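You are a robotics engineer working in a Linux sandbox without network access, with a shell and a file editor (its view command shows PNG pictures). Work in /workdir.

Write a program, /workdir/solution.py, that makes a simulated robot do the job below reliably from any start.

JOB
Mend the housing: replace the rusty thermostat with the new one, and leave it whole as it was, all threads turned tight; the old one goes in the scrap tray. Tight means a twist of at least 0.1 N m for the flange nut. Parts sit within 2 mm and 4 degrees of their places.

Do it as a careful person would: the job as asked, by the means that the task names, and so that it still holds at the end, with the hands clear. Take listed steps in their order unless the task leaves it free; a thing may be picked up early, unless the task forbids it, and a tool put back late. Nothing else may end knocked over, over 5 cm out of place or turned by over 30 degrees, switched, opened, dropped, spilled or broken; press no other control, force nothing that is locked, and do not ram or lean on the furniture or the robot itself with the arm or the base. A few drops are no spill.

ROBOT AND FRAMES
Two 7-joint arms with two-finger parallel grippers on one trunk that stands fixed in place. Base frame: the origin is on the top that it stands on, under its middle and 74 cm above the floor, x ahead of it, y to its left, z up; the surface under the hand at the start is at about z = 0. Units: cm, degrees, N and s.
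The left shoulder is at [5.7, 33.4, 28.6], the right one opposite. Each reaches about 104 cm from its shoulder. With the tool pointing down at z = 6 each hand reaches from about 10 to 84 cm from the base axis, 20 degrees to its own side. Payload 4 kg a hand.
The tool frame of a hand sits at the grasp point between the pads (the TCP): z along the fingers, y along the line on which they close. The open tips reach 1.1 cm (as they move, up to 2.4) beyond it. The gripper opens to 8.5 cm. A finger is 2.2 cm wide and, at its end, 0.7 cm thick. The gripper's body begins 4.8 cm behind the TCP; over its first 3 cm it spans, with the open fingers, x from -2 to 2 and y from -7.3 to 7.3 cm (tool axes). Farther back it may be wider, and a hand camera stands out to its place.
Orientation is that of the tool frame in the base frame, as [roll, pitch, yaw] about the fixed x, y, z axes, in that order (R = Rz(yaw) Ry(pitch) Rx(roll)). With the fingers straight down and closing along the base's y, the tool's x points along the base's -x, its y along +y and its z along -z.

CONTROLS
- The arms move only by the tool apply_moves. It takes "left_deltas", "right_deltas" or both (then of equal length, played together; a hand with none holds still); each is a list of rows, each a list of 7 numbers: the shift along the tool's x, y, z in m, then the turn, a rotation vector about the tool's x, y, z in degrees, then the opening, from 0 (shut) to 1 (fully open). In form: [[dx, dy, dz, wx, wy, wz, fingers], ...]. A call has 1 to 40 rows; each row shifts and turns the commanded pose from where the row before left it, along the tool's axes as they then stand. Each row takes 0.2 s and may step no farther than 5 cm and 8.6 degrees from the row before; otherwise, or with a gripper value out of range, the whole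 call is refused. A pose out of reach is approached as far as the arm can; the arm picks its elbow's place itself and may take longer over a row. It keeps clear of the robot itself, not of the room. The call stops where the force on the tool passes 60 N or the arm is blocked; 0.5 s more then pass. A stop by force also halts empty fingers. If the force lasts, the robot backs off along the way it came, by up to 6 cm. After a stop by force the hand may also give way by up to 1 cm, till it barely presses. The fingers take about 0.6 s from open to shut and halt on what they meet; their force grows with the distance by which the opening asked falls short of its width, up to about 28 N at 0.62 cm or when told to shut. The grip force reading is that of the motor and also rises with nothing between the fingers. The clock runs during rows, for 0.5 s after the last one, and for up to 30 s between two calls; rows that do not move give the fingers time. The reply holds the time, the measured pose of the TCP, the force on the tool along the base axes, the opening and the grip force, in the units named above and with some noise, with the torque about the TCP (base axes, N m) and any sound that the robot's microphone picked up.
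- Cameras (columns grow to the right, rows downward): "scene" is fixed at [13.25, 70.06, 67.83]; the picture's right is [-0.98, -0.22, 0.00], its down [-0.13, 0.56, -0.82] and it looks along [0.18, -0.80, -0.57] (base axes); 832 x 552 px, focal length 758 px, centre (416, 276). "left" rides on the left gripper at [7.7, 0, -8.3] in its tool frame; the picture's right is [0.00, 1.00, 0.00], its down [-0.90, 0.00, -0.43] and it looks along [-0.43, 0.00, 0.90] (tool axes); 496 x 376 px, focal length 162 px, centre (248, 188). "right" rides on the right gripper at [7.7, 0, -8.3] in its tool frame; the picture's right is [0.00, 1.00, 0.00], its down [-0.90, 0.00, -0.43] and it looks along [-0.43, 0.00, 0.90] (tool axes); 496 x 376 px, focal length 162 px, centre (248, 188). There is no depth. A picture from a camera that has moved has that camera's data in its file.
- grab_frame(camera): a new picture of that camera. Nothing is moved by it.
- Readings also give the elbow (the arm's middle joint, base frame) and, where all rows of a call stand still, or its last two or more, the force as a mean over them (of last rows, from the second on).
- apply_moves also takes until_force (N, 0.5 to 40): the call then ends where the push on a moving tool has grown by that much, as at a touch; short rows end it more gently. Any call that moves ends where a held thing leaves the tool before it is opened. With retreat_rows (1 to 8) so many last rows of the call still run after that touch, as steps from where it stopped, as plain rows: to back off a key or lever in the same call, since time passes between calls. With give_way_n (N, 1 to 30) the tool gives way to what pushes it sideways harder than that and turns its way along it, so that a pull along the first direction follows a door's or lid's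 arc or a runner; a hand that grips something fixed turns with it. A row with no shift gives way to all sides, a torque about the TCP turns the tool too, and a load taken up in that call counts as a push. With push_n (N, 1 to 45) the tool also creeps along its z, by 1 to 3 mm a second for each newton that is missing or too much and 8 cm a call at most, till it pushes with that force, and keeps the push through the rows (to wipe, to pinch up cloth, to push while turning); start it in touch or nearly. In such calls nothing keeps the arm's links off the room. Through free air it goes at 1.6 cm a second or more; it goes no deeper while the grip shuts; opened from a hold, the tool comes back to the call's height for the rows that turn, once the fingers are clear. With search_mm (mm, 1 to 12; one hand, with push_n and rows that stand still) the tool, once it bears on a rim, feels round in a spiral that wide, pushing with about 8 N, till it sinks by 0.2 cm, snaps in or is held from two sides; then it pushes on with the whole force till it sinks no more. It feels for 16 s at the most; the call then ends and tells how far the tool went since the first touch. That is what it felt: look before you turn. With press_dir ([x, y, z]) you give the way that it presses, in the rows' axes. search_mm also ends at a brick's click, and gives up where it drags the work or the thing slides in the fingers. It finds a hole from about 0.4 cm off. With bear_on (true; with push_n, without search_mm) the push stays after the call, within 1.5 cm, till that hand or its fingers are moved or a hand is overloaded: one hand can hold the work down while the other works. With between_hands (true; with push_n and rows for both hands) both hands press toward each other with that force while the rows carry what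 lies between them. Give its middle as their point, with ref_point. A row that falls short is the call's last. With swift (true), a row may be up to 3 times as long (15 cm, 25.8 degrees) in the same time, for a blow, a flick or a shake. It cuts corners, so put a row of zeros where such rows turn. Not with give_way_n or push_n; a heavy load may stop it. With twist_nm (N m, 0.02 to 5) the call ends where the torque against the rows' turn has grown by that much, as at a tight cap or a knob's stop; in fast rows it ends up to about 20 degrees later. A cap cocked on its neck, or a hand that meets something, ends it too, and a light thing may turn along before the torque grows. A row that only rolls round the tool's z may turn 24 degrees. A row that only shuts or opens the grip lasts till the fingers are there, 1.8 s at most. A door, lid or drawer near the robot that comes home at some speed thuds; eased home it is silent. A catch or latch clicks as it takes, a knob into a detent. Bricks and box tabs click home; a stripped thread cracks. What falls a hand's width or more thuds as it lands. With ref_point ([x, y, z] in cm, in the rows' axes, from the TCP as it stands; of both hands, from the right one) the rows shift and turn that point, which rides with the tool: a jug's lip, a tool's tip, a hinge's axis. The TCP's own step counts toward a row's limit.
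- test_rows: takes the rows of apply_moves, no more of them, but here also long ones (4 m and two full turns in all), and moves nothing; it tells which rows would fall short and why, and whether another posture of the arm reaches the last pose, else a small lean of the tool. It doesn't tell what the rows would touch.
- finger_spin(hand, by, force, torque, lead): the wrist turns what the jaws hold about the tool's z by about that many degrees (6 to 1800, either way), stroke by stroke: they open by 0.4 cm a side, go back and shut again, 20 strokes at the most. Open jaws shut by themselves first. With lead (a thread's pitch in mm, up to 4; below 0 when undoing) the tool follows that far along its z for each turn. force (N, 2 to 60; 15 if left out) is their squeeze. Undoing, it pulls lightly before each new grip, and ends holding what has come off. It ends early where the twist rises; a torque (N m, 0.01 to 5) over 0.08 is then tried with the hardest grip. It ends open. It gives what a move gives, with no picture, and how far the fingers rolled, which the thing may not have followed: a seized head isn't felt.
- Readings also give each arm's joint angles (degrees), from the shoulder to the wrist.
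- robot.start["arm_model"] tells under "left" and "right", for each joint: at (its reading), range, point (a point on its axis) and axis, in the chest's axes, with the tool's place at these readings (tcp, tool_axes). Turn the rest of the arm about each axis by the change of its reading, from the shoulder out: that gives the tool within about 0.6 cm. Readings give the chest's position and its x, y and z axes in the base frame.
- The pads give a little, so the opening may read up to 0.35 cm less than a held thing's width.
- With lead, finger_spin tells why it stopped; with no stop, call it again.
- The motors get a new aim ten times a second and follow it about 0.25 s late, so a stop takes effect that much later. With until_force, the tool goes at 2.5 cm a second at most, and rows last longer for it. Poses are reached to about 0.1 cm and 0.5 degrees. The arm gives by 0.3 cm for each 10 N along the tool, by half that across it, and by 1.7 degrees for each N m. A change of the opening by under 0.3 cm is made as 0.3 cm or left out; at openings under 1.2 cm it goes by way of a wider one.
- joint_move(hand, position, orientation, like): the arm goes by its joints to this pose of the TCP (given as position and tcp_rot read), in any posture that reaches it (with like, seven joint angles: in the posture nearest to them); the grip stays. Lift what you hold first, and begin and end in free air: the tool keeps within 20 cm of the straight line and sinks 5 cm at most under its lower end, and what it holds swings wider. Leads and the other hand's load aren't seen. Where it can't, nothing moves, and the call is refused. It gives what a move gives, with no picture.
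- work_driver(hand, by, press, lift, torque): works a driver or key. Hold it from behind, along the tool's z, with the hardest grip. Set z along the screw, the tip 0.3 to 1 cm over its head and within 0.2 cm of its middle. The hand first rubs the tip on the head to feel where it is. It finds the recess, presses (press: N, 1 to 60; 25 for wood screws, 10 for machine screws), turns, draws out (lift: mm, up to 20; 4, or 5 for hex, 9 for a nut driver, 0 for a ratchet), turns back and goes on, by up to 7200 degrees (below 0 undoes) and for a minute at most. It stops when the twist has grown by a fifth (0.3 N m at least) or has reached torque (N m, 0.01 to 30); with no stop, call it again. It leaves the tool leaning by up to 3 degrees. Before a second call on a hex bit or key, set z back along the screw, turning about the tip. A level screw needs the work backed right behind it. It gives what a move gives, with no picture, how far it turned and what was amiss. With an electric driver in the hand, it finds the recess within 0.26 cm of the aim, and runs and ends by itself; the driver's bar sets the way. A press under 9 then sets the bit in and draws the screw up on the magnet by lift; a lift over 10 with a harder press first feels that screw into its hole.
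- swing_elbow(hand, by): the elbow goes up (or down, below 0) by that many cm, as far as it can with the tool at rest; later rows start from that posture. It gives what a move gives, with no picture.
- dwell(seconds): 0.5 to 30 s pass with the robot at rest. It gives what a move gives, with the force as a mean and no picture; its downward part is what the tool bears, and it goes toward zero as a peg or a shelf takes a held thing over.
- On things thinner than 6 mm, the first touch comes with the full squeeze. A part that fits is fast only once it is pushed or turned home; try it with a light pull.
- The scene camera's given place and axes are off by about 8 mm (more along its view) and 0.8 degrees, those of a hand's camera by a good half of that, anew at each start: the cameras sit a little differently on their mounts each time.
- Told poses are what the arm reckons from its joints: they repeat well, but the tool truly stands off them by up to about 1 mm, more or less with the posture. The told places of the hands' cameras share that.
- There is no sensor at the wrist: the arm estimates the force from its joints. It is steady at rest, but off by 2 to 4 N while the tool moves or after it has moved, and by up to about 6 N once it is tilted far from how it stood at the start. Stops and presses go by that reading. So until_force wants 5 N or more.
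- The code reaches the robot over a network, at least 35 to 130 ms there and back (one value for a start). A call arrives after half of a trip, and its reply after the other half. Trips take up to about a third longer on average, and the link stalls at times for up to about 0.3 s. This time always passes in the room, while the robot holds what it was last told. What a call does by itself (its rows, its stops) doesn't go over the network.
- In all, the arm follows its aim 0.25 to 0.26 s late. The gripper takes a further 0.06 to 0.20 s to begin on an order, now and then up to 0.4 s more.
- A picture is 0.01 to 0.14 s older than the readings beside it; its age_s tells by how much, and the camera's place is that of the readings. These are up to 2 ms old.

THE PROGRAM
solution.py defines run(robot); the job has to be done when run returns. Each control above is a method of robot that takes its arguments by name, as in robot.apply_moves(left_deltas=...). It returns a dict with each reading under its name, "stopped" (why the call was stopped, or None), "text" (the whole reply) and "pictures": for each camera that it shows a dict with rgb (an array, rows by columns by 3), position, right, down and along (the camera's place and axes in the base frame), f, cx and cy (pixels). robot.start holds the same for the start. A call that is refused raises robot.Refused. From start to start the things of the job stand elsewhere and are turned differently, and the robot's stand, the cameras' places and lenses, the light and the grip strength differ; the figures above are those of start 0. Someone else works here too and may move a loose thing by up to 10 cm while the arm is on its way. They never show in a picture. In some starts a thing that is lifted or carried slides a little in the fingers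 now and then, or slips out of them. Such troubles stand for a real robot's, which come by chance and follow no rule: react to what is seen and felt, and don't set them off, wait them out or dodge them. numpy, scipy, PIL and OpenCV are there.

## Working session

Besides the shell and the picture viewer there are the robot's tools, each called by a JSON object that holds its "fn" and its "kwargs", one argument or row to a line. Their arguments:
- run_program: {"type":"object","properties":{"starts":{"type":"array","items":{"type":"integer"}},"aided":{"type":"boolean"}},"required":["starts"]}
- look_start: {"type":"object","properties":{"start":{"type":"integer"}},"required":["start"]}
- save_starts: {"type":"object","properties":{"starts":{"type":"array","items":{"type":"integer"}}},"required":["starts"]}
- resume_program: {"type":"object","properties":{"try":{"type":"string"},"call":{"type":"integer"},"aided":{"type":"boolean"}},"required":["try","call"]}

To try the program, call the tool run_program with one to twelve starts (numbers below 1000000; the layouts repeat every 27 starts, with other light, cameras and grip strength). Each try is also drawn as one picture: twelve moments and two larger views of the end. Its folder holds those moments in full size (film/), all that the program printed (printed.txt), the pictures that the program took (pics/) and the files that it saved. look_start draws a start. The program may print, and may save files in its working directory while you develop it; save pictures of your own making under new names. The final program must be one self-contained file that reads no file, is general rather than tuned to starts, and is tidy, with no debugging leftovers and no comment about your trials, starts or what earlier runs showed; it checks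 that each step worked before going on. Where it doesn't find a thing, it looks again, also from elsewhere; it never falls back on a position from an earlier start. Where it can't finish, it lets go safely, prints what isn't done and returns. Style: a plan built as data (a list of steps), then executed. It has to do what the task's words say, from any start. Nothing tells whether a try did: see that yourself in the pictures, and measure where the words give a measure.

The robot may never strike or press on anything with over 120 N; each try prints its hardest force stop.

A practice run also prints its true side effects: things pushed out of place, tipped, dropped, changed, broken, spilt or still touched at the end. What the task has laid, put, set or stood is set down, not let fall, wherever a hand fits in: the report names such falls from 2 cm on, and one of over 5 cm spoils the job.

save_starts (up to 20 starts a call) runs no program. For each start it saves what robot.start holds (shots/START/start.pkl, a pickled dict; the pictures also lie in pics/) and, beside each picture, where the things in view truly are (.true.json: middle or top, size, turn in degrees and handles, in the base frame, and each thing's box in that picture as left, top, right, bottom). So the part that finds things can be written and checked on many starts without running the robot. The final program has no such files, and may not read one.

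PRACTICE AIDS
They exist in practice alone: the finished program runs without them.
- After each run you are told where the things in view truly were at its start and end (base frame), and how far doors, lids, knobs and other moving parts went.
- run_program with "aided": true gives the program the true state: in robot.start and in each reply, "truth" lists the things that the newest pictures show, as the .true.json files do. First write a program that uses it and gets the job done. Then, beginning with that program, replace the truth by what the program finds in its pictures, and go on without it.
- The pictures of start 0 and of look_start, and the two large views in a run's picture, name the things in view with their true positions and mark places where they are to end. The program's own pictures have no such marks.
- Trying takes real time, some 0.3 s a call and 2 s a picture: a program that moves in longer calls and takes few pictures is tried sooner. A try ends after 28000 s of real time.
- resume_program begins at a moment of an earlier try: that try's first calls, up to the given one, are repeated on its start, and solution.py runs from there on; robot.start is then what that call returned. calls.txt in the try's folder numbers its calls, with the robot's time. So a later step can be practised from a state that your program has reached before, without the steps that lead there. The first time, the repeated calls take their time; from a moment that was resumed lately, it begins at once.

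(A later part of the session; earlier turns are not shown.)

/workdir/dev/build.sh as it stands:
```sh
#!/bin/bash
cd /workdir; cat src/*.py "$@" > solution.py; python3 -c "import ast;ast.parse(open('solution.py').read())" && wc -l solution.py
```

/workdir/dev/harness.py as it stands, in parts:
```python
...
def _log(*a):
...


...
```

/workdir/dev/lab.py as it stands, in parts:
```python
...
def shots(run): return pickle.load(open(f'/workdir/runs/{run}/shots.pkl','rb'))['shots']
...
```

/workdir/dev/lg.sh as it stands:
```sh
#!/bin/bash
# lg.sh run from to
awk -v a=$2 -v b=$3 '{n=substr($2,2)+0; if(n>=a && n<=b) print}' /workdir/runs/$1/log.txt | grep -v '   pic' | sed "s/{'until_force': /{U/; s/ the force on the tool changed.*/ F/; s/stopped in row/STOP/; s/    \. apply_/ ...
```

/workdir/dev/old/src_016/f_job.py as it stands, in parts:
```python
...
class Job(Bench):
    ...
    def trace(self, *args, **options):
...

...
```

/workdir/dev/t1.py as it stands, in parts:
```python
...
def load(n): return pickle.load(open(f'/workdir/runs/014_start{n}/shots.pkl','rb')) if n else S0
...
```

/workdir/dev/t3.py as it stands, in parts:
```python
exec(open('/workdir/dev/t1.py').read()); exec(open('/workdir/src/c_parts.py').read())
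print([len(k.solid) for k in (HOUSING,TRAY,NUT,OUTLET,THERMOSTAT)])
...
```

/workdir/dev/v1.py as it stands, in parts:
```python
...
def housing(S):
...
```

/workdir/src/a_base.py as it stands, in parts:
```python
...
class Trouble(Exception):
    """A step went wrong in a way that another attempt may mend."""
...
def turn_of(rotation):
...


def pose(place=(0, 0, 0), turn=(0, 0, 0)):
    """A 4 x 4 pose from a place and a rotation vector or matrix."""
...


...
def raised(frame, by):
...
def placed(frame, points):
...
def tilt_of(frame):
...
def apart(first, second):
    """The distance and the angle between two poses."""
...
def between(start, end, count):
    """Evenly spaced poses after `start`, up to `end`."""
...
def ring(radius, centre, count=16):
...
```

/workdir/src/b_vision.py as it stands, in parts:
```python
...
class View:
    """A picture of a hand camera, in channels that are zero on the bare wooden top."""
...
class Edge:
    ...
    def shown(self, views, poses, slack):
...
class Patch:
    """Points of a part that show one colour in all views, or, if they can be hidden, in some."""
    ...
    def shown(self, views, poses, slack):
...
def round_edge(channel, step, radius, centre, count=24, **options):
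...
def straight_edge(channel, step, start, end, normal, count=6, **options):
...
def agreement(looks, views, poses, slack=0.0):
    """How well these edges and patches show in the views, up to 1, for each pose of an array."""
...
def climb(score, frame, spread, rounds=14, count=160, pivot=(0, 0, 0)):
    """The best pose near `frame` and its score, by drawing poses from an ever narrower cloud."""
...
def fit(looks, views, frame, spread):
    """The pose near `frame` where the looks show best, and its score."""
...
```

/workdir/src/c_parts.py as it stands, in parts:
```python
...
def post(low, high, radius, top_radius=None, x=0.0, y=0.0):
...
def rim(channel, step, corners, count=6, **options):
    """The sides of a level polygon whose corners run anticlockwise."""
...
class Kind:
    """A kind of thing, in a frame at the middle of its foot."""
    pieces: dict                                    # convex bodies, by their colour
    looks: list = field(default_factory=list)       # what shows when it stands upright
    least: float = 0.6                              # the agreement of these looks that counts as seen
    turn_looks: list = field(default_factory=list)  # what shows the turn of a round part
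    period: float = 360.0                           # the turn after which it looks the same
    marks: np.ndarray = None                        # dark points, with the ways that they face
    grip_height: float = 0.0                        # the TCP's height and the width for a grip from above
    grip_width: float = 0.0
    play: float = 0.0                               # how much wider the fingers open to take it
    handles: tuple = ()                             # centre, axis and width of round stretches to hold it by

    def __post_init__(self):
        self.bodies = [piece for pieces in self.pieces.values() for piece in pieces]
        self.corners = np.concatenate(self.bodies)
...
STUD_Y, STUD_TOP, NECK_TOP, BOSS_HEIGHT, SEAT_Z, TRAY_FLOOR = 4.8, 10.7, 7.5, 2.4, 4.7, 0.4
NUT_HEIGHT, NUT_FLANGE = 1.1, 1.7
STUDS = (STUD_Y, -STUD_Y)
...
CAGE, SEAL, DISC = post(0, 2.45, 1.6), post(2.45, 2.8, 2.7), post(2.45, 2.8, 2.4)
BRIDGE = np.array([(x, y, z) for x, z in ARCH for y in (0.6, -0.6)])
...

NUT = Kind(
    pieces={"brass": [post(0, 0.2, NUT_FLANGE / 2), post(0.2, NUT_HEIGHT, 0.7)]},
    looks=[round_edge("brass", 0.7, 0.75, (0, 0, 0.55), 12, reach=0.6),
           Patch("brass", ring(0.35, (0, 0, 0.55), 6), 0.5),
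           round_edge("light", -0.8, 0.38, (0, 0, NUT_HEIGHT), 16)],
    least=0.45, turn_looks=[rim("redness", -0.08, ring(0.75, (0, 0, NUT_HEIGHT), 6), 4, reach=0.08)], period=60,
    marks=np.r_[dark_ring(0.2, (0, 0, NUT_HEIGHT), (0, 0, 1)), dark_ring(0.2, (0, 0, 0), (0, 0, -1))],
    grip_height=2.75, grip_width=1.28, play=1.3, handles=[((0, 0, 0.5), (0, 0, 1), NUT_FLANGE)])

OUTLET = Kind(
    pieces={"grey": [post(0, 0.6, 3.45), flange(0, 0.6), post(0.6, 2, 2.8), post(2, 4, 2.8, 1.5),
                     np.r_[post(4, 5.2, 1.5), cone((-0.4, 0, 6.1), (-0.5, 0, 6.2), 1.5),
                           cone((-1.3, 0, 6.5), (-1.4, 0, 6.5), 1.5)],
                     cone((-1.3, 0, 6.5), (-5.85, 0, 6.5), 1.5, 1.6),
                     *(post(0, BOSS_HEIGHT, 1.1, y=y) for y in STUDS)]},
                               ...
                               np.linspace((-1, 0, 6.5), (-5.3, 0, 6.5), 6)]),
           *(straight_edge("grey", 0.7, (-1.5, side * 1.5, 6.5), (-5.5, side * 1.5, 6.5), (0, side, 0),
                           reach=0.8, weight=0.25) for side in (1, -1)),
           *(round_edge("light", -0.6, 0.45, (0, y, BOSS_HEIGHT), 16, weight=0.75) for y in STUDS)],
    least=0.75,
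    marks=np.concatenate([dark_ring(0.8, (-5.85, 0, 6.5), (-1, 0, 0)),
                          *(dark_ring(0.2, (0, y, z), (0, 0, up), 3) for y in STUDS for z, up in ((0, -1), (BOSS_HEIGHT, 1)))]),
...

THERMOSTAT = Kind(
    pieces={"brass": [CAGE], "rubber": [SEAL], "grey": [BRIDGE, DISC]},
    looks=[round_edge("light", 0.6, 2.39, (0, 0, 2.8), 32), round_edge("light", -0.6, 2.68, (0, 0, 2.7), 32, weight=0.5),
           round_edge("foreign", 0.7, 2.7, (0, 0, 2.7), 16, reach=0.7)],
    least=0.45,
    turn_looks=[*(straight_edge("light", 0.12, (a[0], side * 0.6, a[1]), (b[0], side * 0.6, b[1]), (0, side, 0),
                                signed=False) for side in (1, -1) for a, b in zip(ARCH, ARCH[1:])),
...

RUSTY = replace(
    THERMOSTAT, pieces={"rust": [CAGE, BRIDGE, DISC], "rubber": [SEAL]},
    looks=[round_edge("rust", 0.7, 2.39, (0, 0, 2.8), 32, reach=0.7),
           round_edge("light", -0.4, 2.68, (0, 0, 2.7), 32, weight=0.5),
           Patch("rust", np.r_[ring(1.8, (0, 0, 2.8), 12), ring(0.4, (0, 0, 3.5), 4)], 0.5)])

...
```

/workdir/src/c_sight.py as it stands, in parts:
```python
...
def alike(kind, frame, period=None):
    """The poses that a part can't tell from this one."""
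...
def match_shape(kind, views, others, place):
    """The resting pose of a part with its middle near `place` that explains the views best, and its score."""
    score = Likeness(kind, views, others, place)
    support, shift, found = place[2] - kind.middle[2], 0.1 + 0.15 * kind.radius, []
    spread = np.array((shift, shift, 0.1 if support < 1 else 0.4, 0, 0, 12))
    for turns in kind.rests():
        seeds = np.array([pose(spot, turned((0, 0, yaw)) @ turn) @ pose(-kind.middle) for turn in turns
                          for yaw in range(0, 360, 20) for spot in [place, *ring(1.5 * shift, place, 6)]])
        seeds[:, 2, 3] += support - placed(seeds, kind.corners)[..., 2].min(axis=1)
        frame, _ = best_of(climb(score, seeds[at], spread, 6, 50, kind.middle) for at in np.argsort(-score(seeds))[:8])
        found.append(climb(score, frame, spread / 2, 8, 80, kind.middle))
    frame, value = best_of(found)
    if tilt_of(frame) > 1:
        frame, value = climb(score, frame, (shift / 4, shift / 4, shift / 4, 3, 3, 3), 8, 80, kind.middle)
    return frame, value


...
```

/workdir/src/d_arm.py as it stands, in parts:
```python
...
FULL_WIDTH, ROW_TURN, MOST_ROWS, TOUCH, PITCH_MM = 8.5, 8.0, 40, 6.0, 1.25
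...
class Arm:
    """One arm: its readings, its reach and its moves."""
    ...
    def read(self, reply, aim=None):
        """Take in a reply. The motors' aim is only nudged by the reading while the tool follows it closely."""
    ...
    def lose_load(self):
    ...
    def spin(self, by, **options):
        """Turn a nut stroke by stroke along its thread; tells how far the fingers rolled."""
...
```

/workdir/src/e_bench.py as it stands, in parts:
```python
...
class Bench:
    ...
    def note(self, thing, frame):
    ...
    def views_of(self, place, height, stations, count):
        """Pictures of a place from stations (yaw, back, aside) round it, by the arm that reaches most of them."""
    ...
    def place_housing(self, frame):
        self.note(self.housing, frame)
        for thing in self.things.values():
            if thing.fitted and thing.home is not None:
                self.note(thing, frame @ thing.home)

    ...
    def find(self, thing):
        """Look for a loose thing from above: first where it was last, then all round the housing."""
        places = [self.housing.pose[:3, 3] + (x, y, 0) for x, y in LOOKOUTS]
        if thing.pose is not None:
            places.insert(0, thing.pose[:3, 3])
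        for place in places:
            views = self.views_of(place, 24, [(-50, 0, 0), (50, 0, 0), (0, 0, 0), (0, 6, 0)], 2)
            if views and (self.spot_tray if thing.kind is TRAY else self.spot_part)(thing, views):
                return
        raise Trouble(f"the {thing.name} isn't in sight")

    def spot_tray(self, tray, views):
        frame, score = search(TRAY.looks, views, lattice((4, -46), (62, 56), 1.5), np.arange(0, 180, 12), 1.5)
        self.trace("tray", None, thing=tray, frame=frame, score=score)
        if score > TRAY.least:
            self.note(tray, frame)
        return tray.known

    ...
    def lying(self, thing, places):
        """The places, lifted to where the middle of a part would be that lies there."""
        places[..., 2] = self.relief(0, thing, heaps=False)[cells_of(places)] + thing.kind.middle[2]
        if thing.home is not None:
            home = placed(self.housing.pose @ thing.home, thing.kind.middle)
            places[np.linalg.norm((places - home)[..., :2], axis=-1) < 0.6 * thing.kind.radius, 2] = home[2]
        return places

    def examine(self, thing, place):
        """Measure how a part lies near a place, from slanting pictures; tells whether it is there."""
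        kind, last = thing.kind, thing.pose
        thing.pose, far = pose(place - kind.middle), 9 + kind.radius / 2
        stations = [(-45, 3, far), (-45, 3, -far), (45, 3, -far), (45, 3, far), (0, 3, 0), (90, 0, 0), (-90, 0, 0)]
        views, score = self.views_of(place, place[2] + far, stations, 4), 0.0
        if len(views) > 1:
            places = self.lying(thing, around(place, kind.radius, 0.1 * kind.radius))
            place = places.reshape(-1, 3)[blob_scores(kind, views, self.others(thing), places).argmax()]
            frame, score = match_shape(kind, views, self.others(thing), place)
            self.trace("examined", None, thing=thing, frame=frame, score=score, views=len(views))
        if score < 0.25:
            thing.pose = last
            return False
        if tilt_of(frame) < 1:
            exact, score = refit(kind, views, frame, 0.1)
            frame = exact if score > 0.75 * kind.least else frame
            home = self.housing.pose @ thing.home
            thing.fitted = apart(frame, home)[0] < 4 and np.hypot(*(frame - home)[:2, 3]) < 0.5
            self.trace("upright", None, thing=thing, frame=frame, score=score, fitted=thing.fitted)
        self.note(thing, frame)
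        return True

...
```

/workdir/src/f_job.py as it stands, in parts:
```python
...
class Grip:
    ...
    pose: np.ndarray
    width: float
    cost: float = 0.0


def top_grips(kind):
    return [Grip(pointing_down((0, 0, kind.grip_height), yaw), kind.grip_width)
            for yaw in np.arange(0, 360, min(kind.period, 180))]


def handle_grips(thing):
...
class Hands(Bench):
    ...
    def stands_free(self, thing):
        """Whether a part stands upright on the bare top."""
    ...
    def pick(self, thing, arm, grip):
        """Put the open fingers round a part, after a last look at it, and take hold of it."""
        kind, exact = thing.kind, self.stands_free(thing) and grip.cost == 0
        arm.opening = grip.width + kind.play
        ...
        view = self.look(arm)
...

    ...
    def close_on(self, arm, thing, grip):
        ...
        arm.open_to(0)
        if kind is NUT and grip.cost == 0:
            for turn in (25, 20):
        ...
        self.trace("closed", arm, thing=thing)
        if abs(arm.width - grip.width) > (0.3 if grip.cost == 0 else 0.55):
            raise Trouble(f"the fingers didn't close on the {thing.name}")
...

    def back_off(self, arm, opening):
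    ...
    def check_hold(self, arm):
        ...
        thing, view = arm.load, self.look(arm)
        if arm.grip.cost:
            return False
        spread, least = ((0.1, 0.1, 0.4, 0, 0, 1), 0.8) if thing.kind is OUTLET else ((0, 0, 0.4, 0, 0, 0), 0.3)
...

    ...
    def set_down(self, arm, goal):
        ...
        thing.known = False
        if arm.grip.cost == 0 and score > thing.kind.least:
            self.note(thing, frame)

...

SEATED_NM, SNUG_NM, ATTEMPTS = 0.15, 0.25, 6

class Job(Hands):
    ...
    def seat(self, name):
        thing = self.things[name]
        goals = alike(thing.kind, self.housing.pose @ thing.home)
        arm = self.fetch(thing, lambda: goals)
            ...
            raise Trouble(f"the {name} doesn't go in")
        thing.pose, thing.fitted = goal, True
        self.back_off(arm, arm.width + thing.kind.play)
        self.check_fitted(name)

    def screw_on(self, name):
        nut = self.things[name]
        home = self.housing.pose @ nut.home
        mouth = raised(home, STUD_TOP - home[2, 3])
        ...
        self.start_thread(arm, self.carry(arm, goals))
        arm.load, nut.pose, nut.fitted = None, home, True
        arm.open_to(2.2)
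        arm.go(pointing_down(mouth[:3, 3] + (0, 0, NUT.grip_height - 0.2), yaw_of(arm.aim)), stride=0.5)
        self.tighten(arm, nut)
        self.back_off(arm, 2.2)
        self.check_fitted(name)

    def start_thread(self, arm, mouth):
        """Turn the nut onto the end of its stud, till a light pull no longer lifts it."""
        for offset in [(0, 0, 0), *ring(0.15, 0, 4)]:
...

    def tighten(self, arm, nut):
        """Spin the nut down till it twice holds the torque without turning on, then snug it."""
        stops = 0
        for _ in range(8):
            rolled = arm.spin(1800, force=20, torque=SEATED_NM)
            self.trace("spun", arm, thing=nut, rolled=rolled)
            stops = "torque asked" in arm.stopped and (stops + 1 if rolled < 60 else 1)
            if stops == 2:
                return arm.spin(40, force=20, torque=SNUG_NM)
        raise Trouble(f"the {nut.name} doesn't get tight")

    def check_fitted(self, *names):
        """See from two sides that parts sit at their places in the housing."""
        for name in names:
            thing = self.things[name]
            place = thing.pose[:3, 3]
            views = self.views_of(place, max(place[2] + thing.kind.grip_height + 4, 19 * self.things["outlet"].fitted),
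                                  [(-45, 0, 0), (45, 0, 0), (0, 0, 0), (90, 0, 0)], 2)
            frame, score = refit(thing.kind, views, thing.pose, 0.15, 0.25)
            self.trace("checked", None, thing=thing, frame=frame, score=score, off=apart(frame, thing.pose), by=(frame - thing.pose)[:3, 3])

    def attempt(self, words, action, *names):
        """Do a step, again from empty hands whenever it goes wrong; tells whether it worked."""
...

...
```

```bash
cd /workdir && cat > dev/sum.sh <<'EOF'
#!/bin/bash
# sum.sh pattern runs...
p=$1; shift
for r in "$@"; do echo "== $r"; grep -E "$p" /workdir/runs/$r/log.txt | sed 's/np.float64//g; s/np\.//g; s/true tilt/tt/; s/\[(.*//; s/  */ /g' | cut -c1-${W:-170}; done
EOF
chmod +x dev/sum.sh; dev/lg.sh 020_start28 185 248 | grep -v CHOSE | sed 's/np.float64//g' | cut -c1-200
```

```text
 665.0 #185 r 8 {U6.0} [30.98 10.97 14.59] [180. -0. -0.] w 2.99 F [-0.3 0.5 -3.2] Tz 0.0 j [ 6 -58] 
 667.4 #186 r 13 {U6.0} [31.03 10.99 14.3 ] [-180. -0. -0.] w 2.99 F [ 0.6 0.7 -2.9] Tz 0.02 j [ 6 -58] STOP 9 (right hand): F
 667.4 #186 LOWERED r outlet est [31.01 10.97 7.5 ] 0 tilt 0 ERR [ 0.11 -0.03 0. ] 0.0 true tilt 0 inhand [-0.14 -0.01 6.8 ] w 2.99 
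 668.5 #187 r 2 {} [30.98 10.95 14.31] [-180. -0. -0.] w 5.13 F [ 0.7 1. -0.3] Tz 0.02 j [ 6 -58] 
 669.8 #188 r 3 {} [30.95 10.96 19.3 ] [-180. -0. -0.] w 5.13 F [ 0.5 0.6 -1.6] Tz -0.15 j [ 6 -58] 
 671.0 #189 r 3 {} [31. 10.99 19.04] [180. -0. 15.] w 8.53 F [-1.3 1.2 0.4] Tz 0.07 j [ 2 -44] 
 674.2 #191 r 12 {} [31.01 11.03 19.01] [180. 0. 105.] w 8.53 F [-0.1 1.5 -1. ] Tz 0.02 j [-21 34] 
 674.2 #192 CHECKED outlet est [30.71 11.2 7.67] 3 tilt 0 ERR [-0.29 0.2 0.17] 3.1 true tilt 0 score 0.53 {'off': ((0.40505523253429854), (3.0867662007974124)), 'by': arr
 675.5 #193 r 2 {} [31. 11.01 19.45] [-180. 0. 105.] w 2.61 F [-1.6 0.7 -2. ] Tz -0.07 j [-22 34] 
 677.1 #194 r 5 {} [17.92 10.03 18.14] [180. -0. 86.] w 2.61 F [ 1. 0.4 -1. ] Tz 0.08 j [-18 2] 
 679.4 #195 r 9 {U12.0} [17.95 10.07 13.95] [-180. 0. 86.] w 2.61 F [-0.8 1.4 0.6] Tz 0.04 j [-18 1] 
 679.4 #196 HOVER r first nut est [18. 10.05 0. ] -98 tilt 0 ERR [-0. 0.05 0. ] -8.0 true tilt 0 inhand [ 0.01 0.1 13.95] w 2.61 score 0.69 
 680.4 #197 r 1 {} [17.94 10.11 13.98] [-180. -0. 82.] w 2.61 F [-0.9 1.5 0.1] Tz 0.11 j [-16 -2] 
 685.5 #198 r 23 {U6.0} [17.95 10.04 2.63] [-180. 0. 82.] w 2.61 F [-1.4 0.5 -0.5] Tz 0.05 j [-12 -6] 
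 685.5 #198 MOVED flange nut 
 686.9 #199 r 2 {} [17.94 10.02 2.74] [-180. 0. 82.] w 0.0 F [-1.5 0.8 -0.5] Tz 0.07 j [-12 -6] 
 686.9 #199 CLOSED r first nut est [18. 10.05 0. ] -98 tilt 0 ERR [ 5.7 -3.65 0. ] 12.0 true tilt 0 inhand [ 2.85 -6.1 2.74] w 0.0 
 686.9 #199 TROUBLE the fingers didn't close on the first nut 
 688.1 #200 r 2 {} [17.94 10.01 2.73] [-180. 0. 82.] w 2.61 F [-1.4 0.8 -0.6] Tz 0.07 j [-12 -6] 
 690.0 #201 r 3 {} [17.89 10.12 7.73] [-180. 0. 82.] w 2.61 F [-0.2 1.1 -0.6] Tz -0.02 j [-15 -5] 
 691.4 #202 r 4 {} [17.88 10.11 13.99] [-180. 0. 82.] w 8.53 F [-0.1 0.3 -1.7] Tz 0.06 j [-17 -3] 
 693.6 #203 r 8 {} [17.93 10.09 23.99] [-180. -0. 24.] w 8.53 F [ 0.3 0.7 -0.3] Tz 0.06 j [ -2 -51] 
 696.9 #205 r 13 {} [18. 10.14 23.98] [180. -0. 125.] w 8.53 F [-0.8 0.8 -0.4] Tz 0.06 j [-26 40] 
 696.9 #206 BLOB first nut est [12.46 13.91 0.47] -0 tilt 0 ERR [0.16 0.21 0.47] -10.0 true tilt 0 score 0.53 
 700.2 #207 r 12 {} [15.79 4.52 11.93] [180. 0. 37.] w 8.53 F [-0.7 0.8 -0.7] Tz -0.02 j [ -3 -40] 
 701.8 #208 r 5 {U12.0} [15.78 4.54 9.96] [180. 0. 37.] w 8.53 F [ 0.7 0.2 -1.2] Tz 0.07 j [ -2 -40] 
 702.9 #210 r 2 {} [15.79 4.54 11.97] [-180. -0. 37.] w 8.53 F [-0.2 1.6 -1.5] Tz 0.03 j [ -3 -40] 
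 705.2 #211 r 9 {} [ 4.28 19.63 35.57] [180. -0. 37.] w 8.53 F [ 0.9 1.8 -0.4] Tz 0.04 j [ -4 -56] 
 705.2 #212 TROUBLE the right hand has no free way 
 708.8 #213 r 14 {} [21.75 17.2 12.07] [-180. -0. 127.] w 8.53 F [-0.7 1.6 -0.4] Tz 0.03 j [-21 42] 
 710.5 #214 r 5 {U12.0} [21.81 17.18 9.92] [180. 0. 127.] w 8.53 F [-0.7 1.3 -0.3] Tz 0.1 j [-20 41] 
 711.6 #216 r 2 {} [21.78 17.19 12.04] [180. -0. 127.] w 8.53 F [ 0.2 0.6 -1.6] Tz 0.09 j [-21 42] 
 713.4 #217 r 6 {} [12.05 10.95 11.93] [180. 0. 82.] w 8.53 F [-1. 0.7 -1. ] Tz -0.01 j [-9 -6] 
 715.1 #218 r 5 {U12.0} [12.01 10.92 9.92] [180. 0. 82.] w 8.53 F [-0.1 1.5 -0.4] Tz 0.2 j [-8 -6] 
 715.1 #219 EXAMINED first nut est [12.32 13.72 -0.22] -175 tilt 0 ERR [ 0.02 0.02 -0.22] -4.6 true tilt 0 score 0.63 {'views': 4}
 715.1 #219 UPRIGHT first nut est [12.33 13.73 -0.22] -171 tilt 0 ERR [ 0.03 0.03 -0.22] -0.6 true tilt 0 score 0.62 {'fitted': np.False_}
 717.8 #220 r 2 {} [12.32 13.71 8.75] [-180. -0. 70.] w 2.55 F [-0.5 -0.1 -1.2] Tz 0.07 j [ -5 -16] 
 718.9 #221 r 3 {U12.0} [12.29 13.75 7.55] [-180. 0. 70.] w 2.55 F [-0.3 0. -0.6] Tz 0.11 j [ -5 -16] 
 718.9 #222 HOVER r first nut est [12.35 13.67 -0.22] -167 tilt 0 ERR [ 0.05 -0.03 -0.22] 3.4 true tilt 0 inhand [-0.04 0.04 7.55] w 2.55 score 0.68 
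 719.9 #223 r 1 {} [12.38 13.67 7.57] [-180. 0. 73.] w 2.55 F [-0.3 0.6 -2. ] Tz 0.06 j [ -6 -13] 
 722.6 #224 r 11 {U6.0} [12.34 13.71 2.46] [-180. 0. 74.] w 2.55 F [-1. 0.6 -0.6] Tz 0.01 j [ -5 -14] 
 724.0 #225 r 2 {} [12.36 13.73 2.64] [-180. -0. 74.] w 1.33 F [-0.3 0.9 3.9] Tz -0.08 j [ -5 -14] 
 724.0 #225 CLOSED r first nut est [12.35 13.67 -0.22] -167 tilt 0 ERR [-0.05 -0.13 -0.22] 0.4 true tilt 0 inhand [0.07 0.02 2.64] w 1.33 
 725.0 #226 r 2 {} [12.36 13.7 3.95] [-180. 0. 74.] w 1.33 F [ 0. 0.7 -1.5] Tz 0.0 j [ -6 -14] 
 728.5 #227 r 14 {} [30.96 15.7 14.61] [-180. 0. 60.] w 1.33 F [-0.9 0.5 -1.5] Tz 0.08 j [-4 -5] 
 728.5 #228 HOLD r first nut est [30.95 15.69 11.84] -180 tilt 0 ERR [-0.05 -0.11 -0.16] 0.1 true tilt 0 inhand [ 0.12 -0.01 2.61] w 1.33 score 0.76 
 729.4 #229 r 1 {} [30.96 15.7 14.62] [-180. 0. 60.] w 1.33 F [-1. 0.5 -1.5] Tz 0.08 j [-4 -5] 
 730.4 #230 r 2 {U6.0} [30.97 15.73 13.83] [-180. 0. 60.] w 1.33 F [-0.7 0.1 -0.4] Tz 0.21 j [-4 -5] 
 732.6 #231 r 8 {U6.0} [30.96 15.72 13.31] [-180. -0. 60.] w 1.33 F [-3.6 -2.6 3. ] Tz 0.17 j [-4 -5] 
 734.0 #232 r 5 {U6.0} [30.96 15.71 13.31] [180. -0. 60.] w 1.28 F [-1.7 0.3 -0.7] Tz 0.14 j [-4 -5] STOP 4 (right hand): F
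 734.0 #232 LOWERED r first nut est [31.01 15.77 10.7 ] -180 tilt 0 ERR [ 0.01 -0.03 0. ] 0.0 true tilt 0 inhand [ 0.09 -0.01 2.61] w 1.28 
 737.1 #233 r 13 {'push_n': 6.0} [30.93 15.82 13.26] [-180. 0. -36.] w 1.28 F [-1.8 -0.1 5.9] Tz 0.1 j [ 20 -87] 
 739.7 #234 r 10 {U6.0} [30.93 15.82 13.27] [-180. 0. -36.] w 1.28 F [-0.8 1.5 -0.4] Tz 0.1 j [ 20 -87] STOP 10 (right hand): F
 739.7 #234 PULLED r first nut est [30.94 15.84 10.5 ] 84 tilt 0 ERR [-0.06 0.04 -0.1 ] -0.1 true tilt 0 inhand [ 0.07 -0.01 2.67] w 1.28 {'rise': (0.009999999999999787)}
 740.8 #235 r 2 {} [31. 15.76 13.28] [-180. 0. -36.] w 2.23 F [-1.2 0.5 -0.4] Tz 0.14 j [ 20 -87] 
 741.8 #236 r 1 {} [31.06 15.73 13.28] [180. -0. -36.] w 2.23 F [-1.2 1.7 -1.1] Tz 0.14 j [ 20 -87] 
 813.6 #237 . finger r 0 {'by': 1800, 'lead': (1.25), 'force': 20, 'torque': 0.15} [31.01 15.8 12.97] [ 180. -1. -126.] w 2.12 F [-0.5 0. -1.1] Tz 0.06 j [ 34 -169] fingers rolled:
 813.6 #237 SPUN r first nut est [31.01 15.77 9.9 ] 0 tilt 0 ERR [ 0.01 -0.03 -0.4 ] 6.0 true tilt 0 inhand [-0.03 -0.01 2.67] w 2.12 {'rolled': 990.0}
 883.8 #238 . finger r 0 {'by': 1800, 'lead': (1.25), 'force': 20, 'torque': 0.15} [31.01 15.82 12.76] [ 180. -0. -126.] w 2.12 F [ 0. 0.3 -1.7] Tz -0.01 j [ 33 -169] fingers rolle
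 883.8 #238 SPUN r first nut est [31.01 15.77 9.9 ] 0 tilt 0 ERR [ 0.01 -0.03 -0.1 ] 6.0 true tilt 0 inhand [ 0. -0.01 2.76] w 2.12 {'rolled': 900.0}
 917.6 #239 . finger r 0 {'by': 1800, 'lead': (1.25), 'force': 20, 'torque': 0.15} [31.04 15.82 12.79] [-180. 0. 43.] w 2.12 F [-1.1 -0.1 -1.2] Tz 0.03 j [-10 -26] the twist at the
 917.6 #239 SPUN r first nut est [31.01 15.77 9.9 ] 0 tilt 0 ERR [ 0.01 -0.03 0. ] 17.0 true tilt 0 inhand [-0.04 -0. 2.89] w 2.12 {'rolled': 181.0}
 928.8 #240 . finger r 0 {'by': 1800, 'lead': (1.25), 'force': 20, 'torque': 0.15} [31.03 15.82 12.77] [-180. 0. 39.] w 2.12 F [ 0.2 1. -0.9] Tz 0.25 j [ -9 -28] the twist at the w
 928.8 #240 SPUN r first nut est [31.01 15.77 9.9 ] 0 tilt 0 ERR [ 0.01 -0.03 0. ] 20.0 true tilt 0 inhand [-0.03 0.01 2.87] w 2.12 {'rolled': 2.0}
 942.7 #241 . finger r 0 {'by': 40, 'lead': (1.25), 'force': 20, 'torque': 0.25} [31.01 15.81 12.75] [-180. 0. -1.] w 2.09 F [1.1 1.2 0.1] Tz 0.02 j [ 1 -63] fingers rolled: 40.0
 943.7 #242 r 2 {} [31.01 15.81 12.75] [-180. 0. -1.] w 2.09 F [1. 1.2 0.1] Tz 0.02 j [ 1 -63] 
 944.9 #243 r 3 {} [31.03 15.82 17.83] [180. 0. -1.] w 2.09 F [ 1.1 0.8 -0.6] Tz 0.03 j [ 1 -63] 
 946.4 #244 r 2 {} [31.05 15.81 18.19] [180. 0. -1.] w 8.53 F [ 0.7 0.4 -1.1] Tz 0.06 j [ 1 -63] 
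 947.5 #245 r 3 {} [31.06 15.83 19.04] [-180. 0. 18.] w 8.53 F [-0.4 -0.2 -1.5] Tz 0.03 j [ -4 -46] 
 950.6 #247 r 12 {} [31.04 15.75 18.93] [180. -0. 108.] w 8.53 F [ 0.3 1.5 -0.7] Tz 0.12 j [-26 32] 
 950.6 #248 CHECKED first nut est [30.94 15.69 8.12] 10 tilt 0 ERR [-0.06 -0.11 -1.78] -27.0 true tilt 0 score 0.27 {'off': ((1.7876349360323194), (9.999999999999998)), '
```

```bash
cd /workdir && cat dev/lab.py && cat > dev/a11.py <<'EOF'
# scores of the seated checks, with and without the part
import sys,glob
exec(open('/workdir/dev/dry.py').read().split("class R")[0])
def view_of(s):
    p=dict(s['pic']); p['rgb']=cv2.imdecode(p['rgb'],1); return View(p,s['tool'],s['w'],s['mount'])
K={'outlet':OUTLET,'new thermostat':THERMOSTAT,'first nut':NUT,'second nut':NUT}
for r in sys.argv[1:]:
    S=pickle.load(open(f'/workdir/runs/{r}/shots.pkl','rb'))['shots']
    got={}
    for i,s in enumerate(S):
        for t in s.get('tags',[]):
            if t[0]=='checked': got[t[1]]=([view_of(x) for x in S[i-1:i+1]],s['things'][t[1]][0])
    for n,(views,f) in got.items():
        out=[]
        for tag,vs in (('own',views),('neg',got['new thermostat'][0] if n=='outlet' else got['outlet'][0])):
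            k=K[n]
            each=[round(float(l.shown(vs,f[None],0.0)[0]),2) for l in k.looks]
            fr,sc=fit(k.looks,vs,f,(0.05,0.05,0.05,0,0,0))
            out.append(f"{tag} {each} fit {sc:.2f} {(fr-f)[:3,3]}")
        print(r,n,*out,sep=' | ')
EOF
python3 dev/a11.py 020_start27 020_start28 020_start29
```

```text
# offline helpers on the shots that the harness saves
import os,pickle,time,glob,sys
exec(''.join(open(f'/workdir/src/{f}').read() for f in sorted(os.listdir('/workdir/src')) if f.endswith('.py')))
np.set_printoptions(precision=2,suppress=True,linewidth=220)
def shots(run): return pickle.load(open(f'/workdir/runs/{run}/shots.pkl','rb'))['shots']
def rgb(s): return cv2.imdecode(s['pic']['rgb'],1)
def view(s): return View({**s['pic'],'rgb':rgb(s)},s['tool'],s['w'],s['mount'])
def tagged(S,tag=None,name=None): return [s for s in S if any((tag in(None,t[0])) and (name in(None,t[1])) for t in s.get('tags',[]))]
def true(s,name): return [t for t in s['truth'] if t['name']==name]
def crop(s,place,half=40,scale=4,img=None,v=None):
    v=v or view(s); u=v.pixels(np.array(place,float)); im=rgb(s)[...,::-1] if img is None else img
    return cv2.resize(cv2.getRectSubPix(np.ascontiguousarray(im),(2*half,2*half),(float(u[0]),float(u[1]))),None,fx=scale,fy=scale,interpolation=cv2.INTER_CUBIC)
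def tile(ims,cols,out):
    ims=list(ims)
    while len(ims)%cols: ims.append(np.zeros_like(ims[0]))
    cv2.imwrite(out,np.vstack([np.hstack(ims[i:i+cols]) for i in range(0,len(ims),cols)]))
020_start27 | new thermostat | own [0.94, 0.94, 0.0] fit 0.57 [ 0.01  0.02 -0.01] | neg [-0.02, 0.16, 0.0] fit 0.04 [0.07 0.2  1.36]
020_start27 | outlet | own [1.0, 0.7, 0.44, -0.16, 0.57] fit 0.58 [ 0.15  0.03 -0.06] | neg [0.71, 0.08, 0.11, -0.13, -0.08] fit 0.35 [-0.09  0.33  0.34]
020_start27 | first nut | own [0.53, 0.31, -0.01] fit 0.30 [-0.02  0.04  0.14] | neg [0.0, 0.0, -0.09] fit 0.06 [ 0.31  0.38 -0.39]
020_start27 | second nut | own [0.52, 0.32, 0.14] fit 0.36 [-0.01  0.05  0.14] | neg [0.0, 0.0, -0.32] fit 0.06 [-0.59 -0.22  0.28]
020_start28 | new thermostat | own [0.8, 0.88, 0.0] fit 0.55 [ 0.06 -0.   -0.07] | neg [-0.04, 0.12, 0.0] fit 0.03 [-0.    0.12  1.12]
020_start28 | outlet | own [0.99, 0.54, 0.51, -0.2, 0.25] fit 0.48 [-0.03  0.19  0.13] | neg [0.63, 0.13, 0.02, 0.02, -0.18] fit 0.27 [-0.35  0.37  0.22]
020_start28 | first nut | own [0.46, 0.27, -0.0] fit 0.24 [0.01 0.04 0.1 ] | neg [0.0, 0.0, -0.06] fit 0.06 [ 0.27  0.45 -0.4 ]
020_start28 | second nut | own [0.54, 0.22, 0.0] fit 0.27 [0.02 0.07 0.16] | neg [0.0, 0.0, -0.32] fit 0.10 [ 1.29 -1.29  1.32]
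020_start29 | new thermostat | own [0.96, 0.89, -0.01] fit 0.57 [ 0.01  0.01 -0.03] | neg [0.01, 0.16, 0.0] fit 0.04 [0.07 0.03 0.52]
020_start29 | outlet | own [1.0, 0.67, 0.55, -0.15, 0.39] fit 0.55 [ 0.2   0.01 -0.03] | neg [0.73, 0.05, 0.09, 0.01, -0.26] fit 0.38 [-0.25  0.75 -0.24]
020_start29 | first nut | own [0.59, 0.42, 0.18] fit 0.42 [-0.06 -0.01  0.01] | neg [0.0, 0.0, 0.1] fit 0.05 [ 0.04 -0.04  0.  ]
020_start29 | second nut | own [0.57, 0.31, 0.23] fit 0.40 [-0.    0.02  0.11] | neg [0.0, 0.0, -0.44] fit 0.10 [-0.5  -0.43 -0.17]
```

```bash
cd /workdir && cp -r src dev/old/src_020 && python3 - <<'EOF'
import re
def sub(f,a,b,n=1):
    s=open(f).read(); assert s.count(a)>=1,(f,a); 
    if n==1: assert s.count(a)==1,(f,a,s.count(a))
    open(f,'w').write(s.replace(a,b))
P='src/c_parts.py'
sub(P,'''    turn_looks: list = field(default_factory=list)  # what shows the turn of a round part
''','''    turn_looks: list = field(default_factory=list)  # what shows the turn of a round part
    home_looks: list = field(default_factory=list)  # what shows when it sits in the housing
''')
sub(P,'''NUT = Kind(
    pieces={"brass": [post(0, 0.2, NUT_FLANGE / 2), post(0.2, NUT_HEIGHT, 0.7)]},
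    looks=[round_edge("brass", 0.7, 0.75, (0, 0, 0.55), 12, reach=0.6),
           Patch("brass", ring(0.35, (0, 0, 0.55), 6), 0.5),
           round_edge("light", -0.8, 0.38, (0, 0, NUT_HEIGHT), 16)],
    least=0.45, turn_looks=[rim("redness", -0.08, ring(0.75, (0, 0, NUT_HEIGHT), 6), 4, reach=0.08)], period=60,
''','''NUT_EDGE = round_edge("brass", 0.7, 0.75, (0, 0, 0.55), 12, reach=0.6)
NUT = Kind(
    pieces={"brass": [post(0, 0.2, NUT_FLANGE / 2), post(0.2, NUT_HEIGHT, 0.7)]},
    looks=[NUT_EDGE, Patch("brass", ring(0.35, (0, 0, 0.55), 6), 0.5),
           round_edge("light", -0.8, 0.38, (0, 0, NUT_HEIGHT), 16)],
    least=0.45, home_looks=[NUT_EDGE], period=60,
    turn_looks=[rim("redness", -0.08, ring(0.75, (0, 0, NUT_HEIGHT), 6), 4, reach=0.08)],
''')
sub(P,'''OUTLET = Kind(
''','''PIPE_EDGES = [straight_edge("grey", 0.7, (-1.5, side * 1.5, 6.5), (-5.5, side * 1.5, 6.5), (0, side, 0),
                            reach=0.8, weight=0.25) for side in (1, -1)]
OUTLET = Kind(
''')
sub(P,'''           *(straight_edge("grey", 0.7, (-1.5, side * 1.5, 6.5), (-5.5, side * 1.5, 6.5), (0, side, 0),
                           reach=0.8, weight=0.25) for side in (1, -1)),
           *(round_edge("light", -0.6, 0.45, (0, y, BOSS_HEIGHT), 16, weight=0.75) for y in STUDS)],
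    least=0.75,
''','''           *PIPE_EDGES, *(round_edge("light", -0.6, 0.45, (0, y, BOSS_HEIGHT), 16, weight=0.75) for y in STUDS)],
    least=0.75, home_looks=PIPE_EDGES,
''')
sub(P,'''THERMOSTAT = Kind(
    pieces={"brass": [CAGE], "rubber": [SEAL], "grey": [BRIDGE, DISC]},
    looks=[round_edge("light", 0.6, 2.39, (0, 0, 2.8), 32), round_edge("light", -0.6, 2.68, (0, 0, 2.7), 32, weight=0.5),
           round_edge("foreign", 0.7, 2.7, (0, 0, 2.7), 16, reach=0.7)],
    least=0.45,
''','''SEAL_EDGES = [round_edge("light", 0.6, 2.39, (0, 0, 2.8), 32),
              round_edge("light", -0.6, 2.68, (0, 0, 2.7), 32, weight=0.5)]
THERMOSTAT = Kind(
    pieces={"brass": [CAGE], "rubber": [SEAL], "grey": [BRIDGE, DISC]},
    looks=[*SEAL_EDGES, round_edge("foreign", 0.7, 2.7, (0, 0, 2.7), 16, reach=0.7)],
    least=0.45, home_looks=SEAL_EDGES,
''')
sub(P,'''RUSTY = replace(
    THERMOSTAT, pieces={"rust": [CAGE, BRIDGE, DISC], "rubber": [SEAL]},
    looks=[round_edge("rust", 0.7, 2.39, (0, 0, 2.8), 32, reach=0.7),
           round_edge("light", -0.4, 2.68, (0, 0, 2.7), 32, weight=0.5),
''','''RUST_EDGE = round_edge("rust", 0.7, 2.39, (0, 0, 2.8), 32, reach=0.7)
RUSTY = replace(
    THERMOSTAT, pieces={"rust": [CAGE, BRIDGE, DISC], "rubber": [SEAL]}, home_looks=[RUST_EDGE],
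    looks=[RUST_EDGE, round_edge("light", -0.4, 2.68, (0, 0, 2.7), 32, weight=0.5),
''')
S='src/c_sight.py'
sub(S,'''    if tilt_of(frame) > 1:
        frame, value = climb(score, frame, (shift / 4, shift / 4, shift / 4, 3, 3, 3), 8, 80, kind.middle)
    return frame, value
''','''    if tilt_of(frame) > 1:
        return climb(score, frame, (shift / 4, shift / 4, shift / 4, 3, 3, 3), 8, 80, kind.middle)
    return raised(frame, support - frame[2, 3]) if support < 1 else frame, value
''')
B='src/e_bench.py'
sub(B,'''        if thing.pose is not None:
            places.insert(0, thing.pose[:3, 3])
''','''        if thing.pose is not None:
            places.insert(0, thing.pose[:3, 3])
            if self.is_over_home(thing, thing.pose, 1.5) and self.sits_at_home(thing):
                return
''')
sub(B,'''    def spot_tray(self''','''    def home_of(self, thing):
        return self.housing.pose @ thing.home

    def is_over_home(self, thing, frame, reach):
        return thing.home is not None and np.hypot(*(frame - self.home_of(thing))[:2, 3]) < reach

    def sits_at_home(self, thing):
        """Look from two sides whether a part sits at its place in the housing."""
        thing.pose = home = self.home_of(thing)
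        height = home[2, 3] + thing.kind.grip_height + 4
        views = self.views_of(home[:3, 3], height, [(-45, 0, 0), (45, 0, 0), (0, 0, 0), (90, 0, 0)], 2)
        score = agreement(thing.kind.home_looks, views, home[None])[0] if views else 0.0
        self.trace("checked", None, thing=thing, score=score)
        thing.known = thing.fitted = score > 0.25
        return thing.fitted

    def spot_tray(self''')
sub(B,'''            home = placed(self.housing.pose @ thing.home, thing.kind.middle)''','''            home = placed(self.home_of(thing), thing.kind.middle)''')
sub(B,'''            home = self.housing.pose @ thing.home
            thing.fitted = apart(frame, home)[0] < 4 and np.hypot(*(frame - home)[:2, 3]) < 0.5
''','''            thing.fitted = self.is_over_home(thing, frame, 0.5)
''')
sub(B,'''                self.note(thing, frame @ thing.home)''','''                self.note(thing, self.home_of(thing))''')
J='src/f_job.py'
sub(J,'''    cost: float = 0.0

''','''    cost: float = 0.0

    @property
    def plain(self):
        """Whether this is the grip from above by which an upright part is fitted."""
        return self.cost == 0

''')
sub(J,'self.stands_free(thing) and grip.cost == 0','self.stands_free(thing) and grip.plain')
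sub(J,'if kind is NUT and grip.cost == 0:','if kind is NUT and grip.plain:')
sub(J,'(0.3 if grip.cost == 0 else 0.55)','(0.3 if grip.plain else 0.55)')
sub(J,'''        if arm.grip.cost:
            return False''','''        if not arm.grip.plain:
            return False''')
sub(J,'if arm.grip.cost == 0 and score','if arm.grip.plain and score')
sub(J,'''        if arm.grip.cost:
            raise''','''        if not arm.grip.plain:
            raise''')
sub(J,'alike(thing.kind, self.housing.pose @ thing.home)','alike(thing.kind, self.home_of(thing))')
sub(J,'''        thing.pose, thing.fitted = goal, True
        self.back_off(arm, arm.width + thing.kind.play)
        self.check_fitted(name)
''','''        thing.pose, thing.known = goal, False
        self.back_off(arm, arm.width + thing.kind.play)
        self.check_fitted(thing)
''')
sub(J,'home = self.housing.pose @ nut.home','home = self.home_of(nut)')
sub(J,'arm.load, nut.pose, nut.fitted = None, home, True','arm.load, nut.pose, nut.known = None, home, False')
sub(J,'''        self.tighten(arm, nut)
        self.back_off(arm, 2.2)
        self.check_fitted(name)
''','''        try:
            self.tighten(arm, nut)
        finally:
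            self.back_off(arm, 2.2)
        self.check_fitted(nut)
''')
s=open(J).read()
a=s.index('    def tighten'); b=s.index('    def attempt')
s=s[:a]+'''    def tighten(self, arm, nut):
        """Spin the nut down its whole thread, till it twice holds the torque without turning on; then snug it."""
        stops, total = 0, 0.0
        for _ in range(8):
            rolled = arm.spin(1800, force=20, torque=SEATED_NM)
            self.trace("spun", arm, thing=nut, rolled=rolled)
            if arm.width < NUT_FLANGE:
                raise Trouble(f"the {nut.name} is no longer on its stud")
            total += rolled
            stops = "torque asked" in arm.stopped and (stops + 1 if rolled < 60 else 1)
            if stops == 2 and total < LEAST_RUN:
                raise Trouble(f"the {nut.name} jams before it is down")
            if stops == 2:
                arm.spin(40, force=20, torque=SNUG_NM)
                return
        raise Trouble(f"the {nut.name} doesn't get tight")

    def check_fitted(self, thing):
        if not self.sits_at_home(thing):
            raise Trouble(f"the {thing.name} doesn't show at its place")

'''+s[b:]
s=s.replace('SEATED_NM, SNUG_NM, ATTEMPTS = 0.15, 0.25, 6','SEATED_NM, SNUG_NM, LEAST_RUN, ATTEMPTS = 0.15, 0.25, 1400, 8')
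open(J,'w').write(s)
EOF
cat > dev/x3.py <<'EOF'

# practice: let parts fall somewhere on their way
_RNG = np.random.default_rng(); _DROPS = {}
_go = Arm.go
def _dropping_go(arm, *poses, stride=4.8):
    key = arm.load and (arm.load.name, _STATE["job"].things["new thermostat"].fitted)
    if arm.load and len(poses) > 3 and _DROPS.get(key, 0) < 1 and arm.grip.plain and _RNG.random() < 0.6:
        _DROPS[key] = _DROPS.get(key, 0) + 1
        k = max(int(len(poses) * _RNG.uniform(0.1, 0.9)), 1)
        steps = [arm.aim]
        for target in poses[:k + 2]:
            distance, angle = apart(steps[-1], target)
            steps += between(steps[-1], target, int(np.ceil(max(distance / stride, angle / ROW_TURN, 1))))
        steps = steps[:41]
        changes = np.linalg.inv(steps[:-1]) @ steps[1:]
        opening = [0.0] * max(len(changes) - 3, 0) + [(arm.width + 1.5) / 8.5] * min(3, len(changes))
        load, arm.load = arm.load, None
        arm.read(arm.robot.apply_moves(**{f"{arm.side}_deltas": np.c_[changes[:, :3, 3] / 100, turn_of(changes[:, :3, :3]), opening].tolist()}))
        arm.opening, arm.load = arm.width, load
        _log("DROPPED", load.name, (arm.tool @ arm.held)[:3, 3])
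        arm.lose_load()
    _go(arm, *poses, stride=stride)
Arm.go = _dropping_go
EOF
dev/build.sh dev/harness.py dev/x3.py
```

```text
1639 solution.py
```

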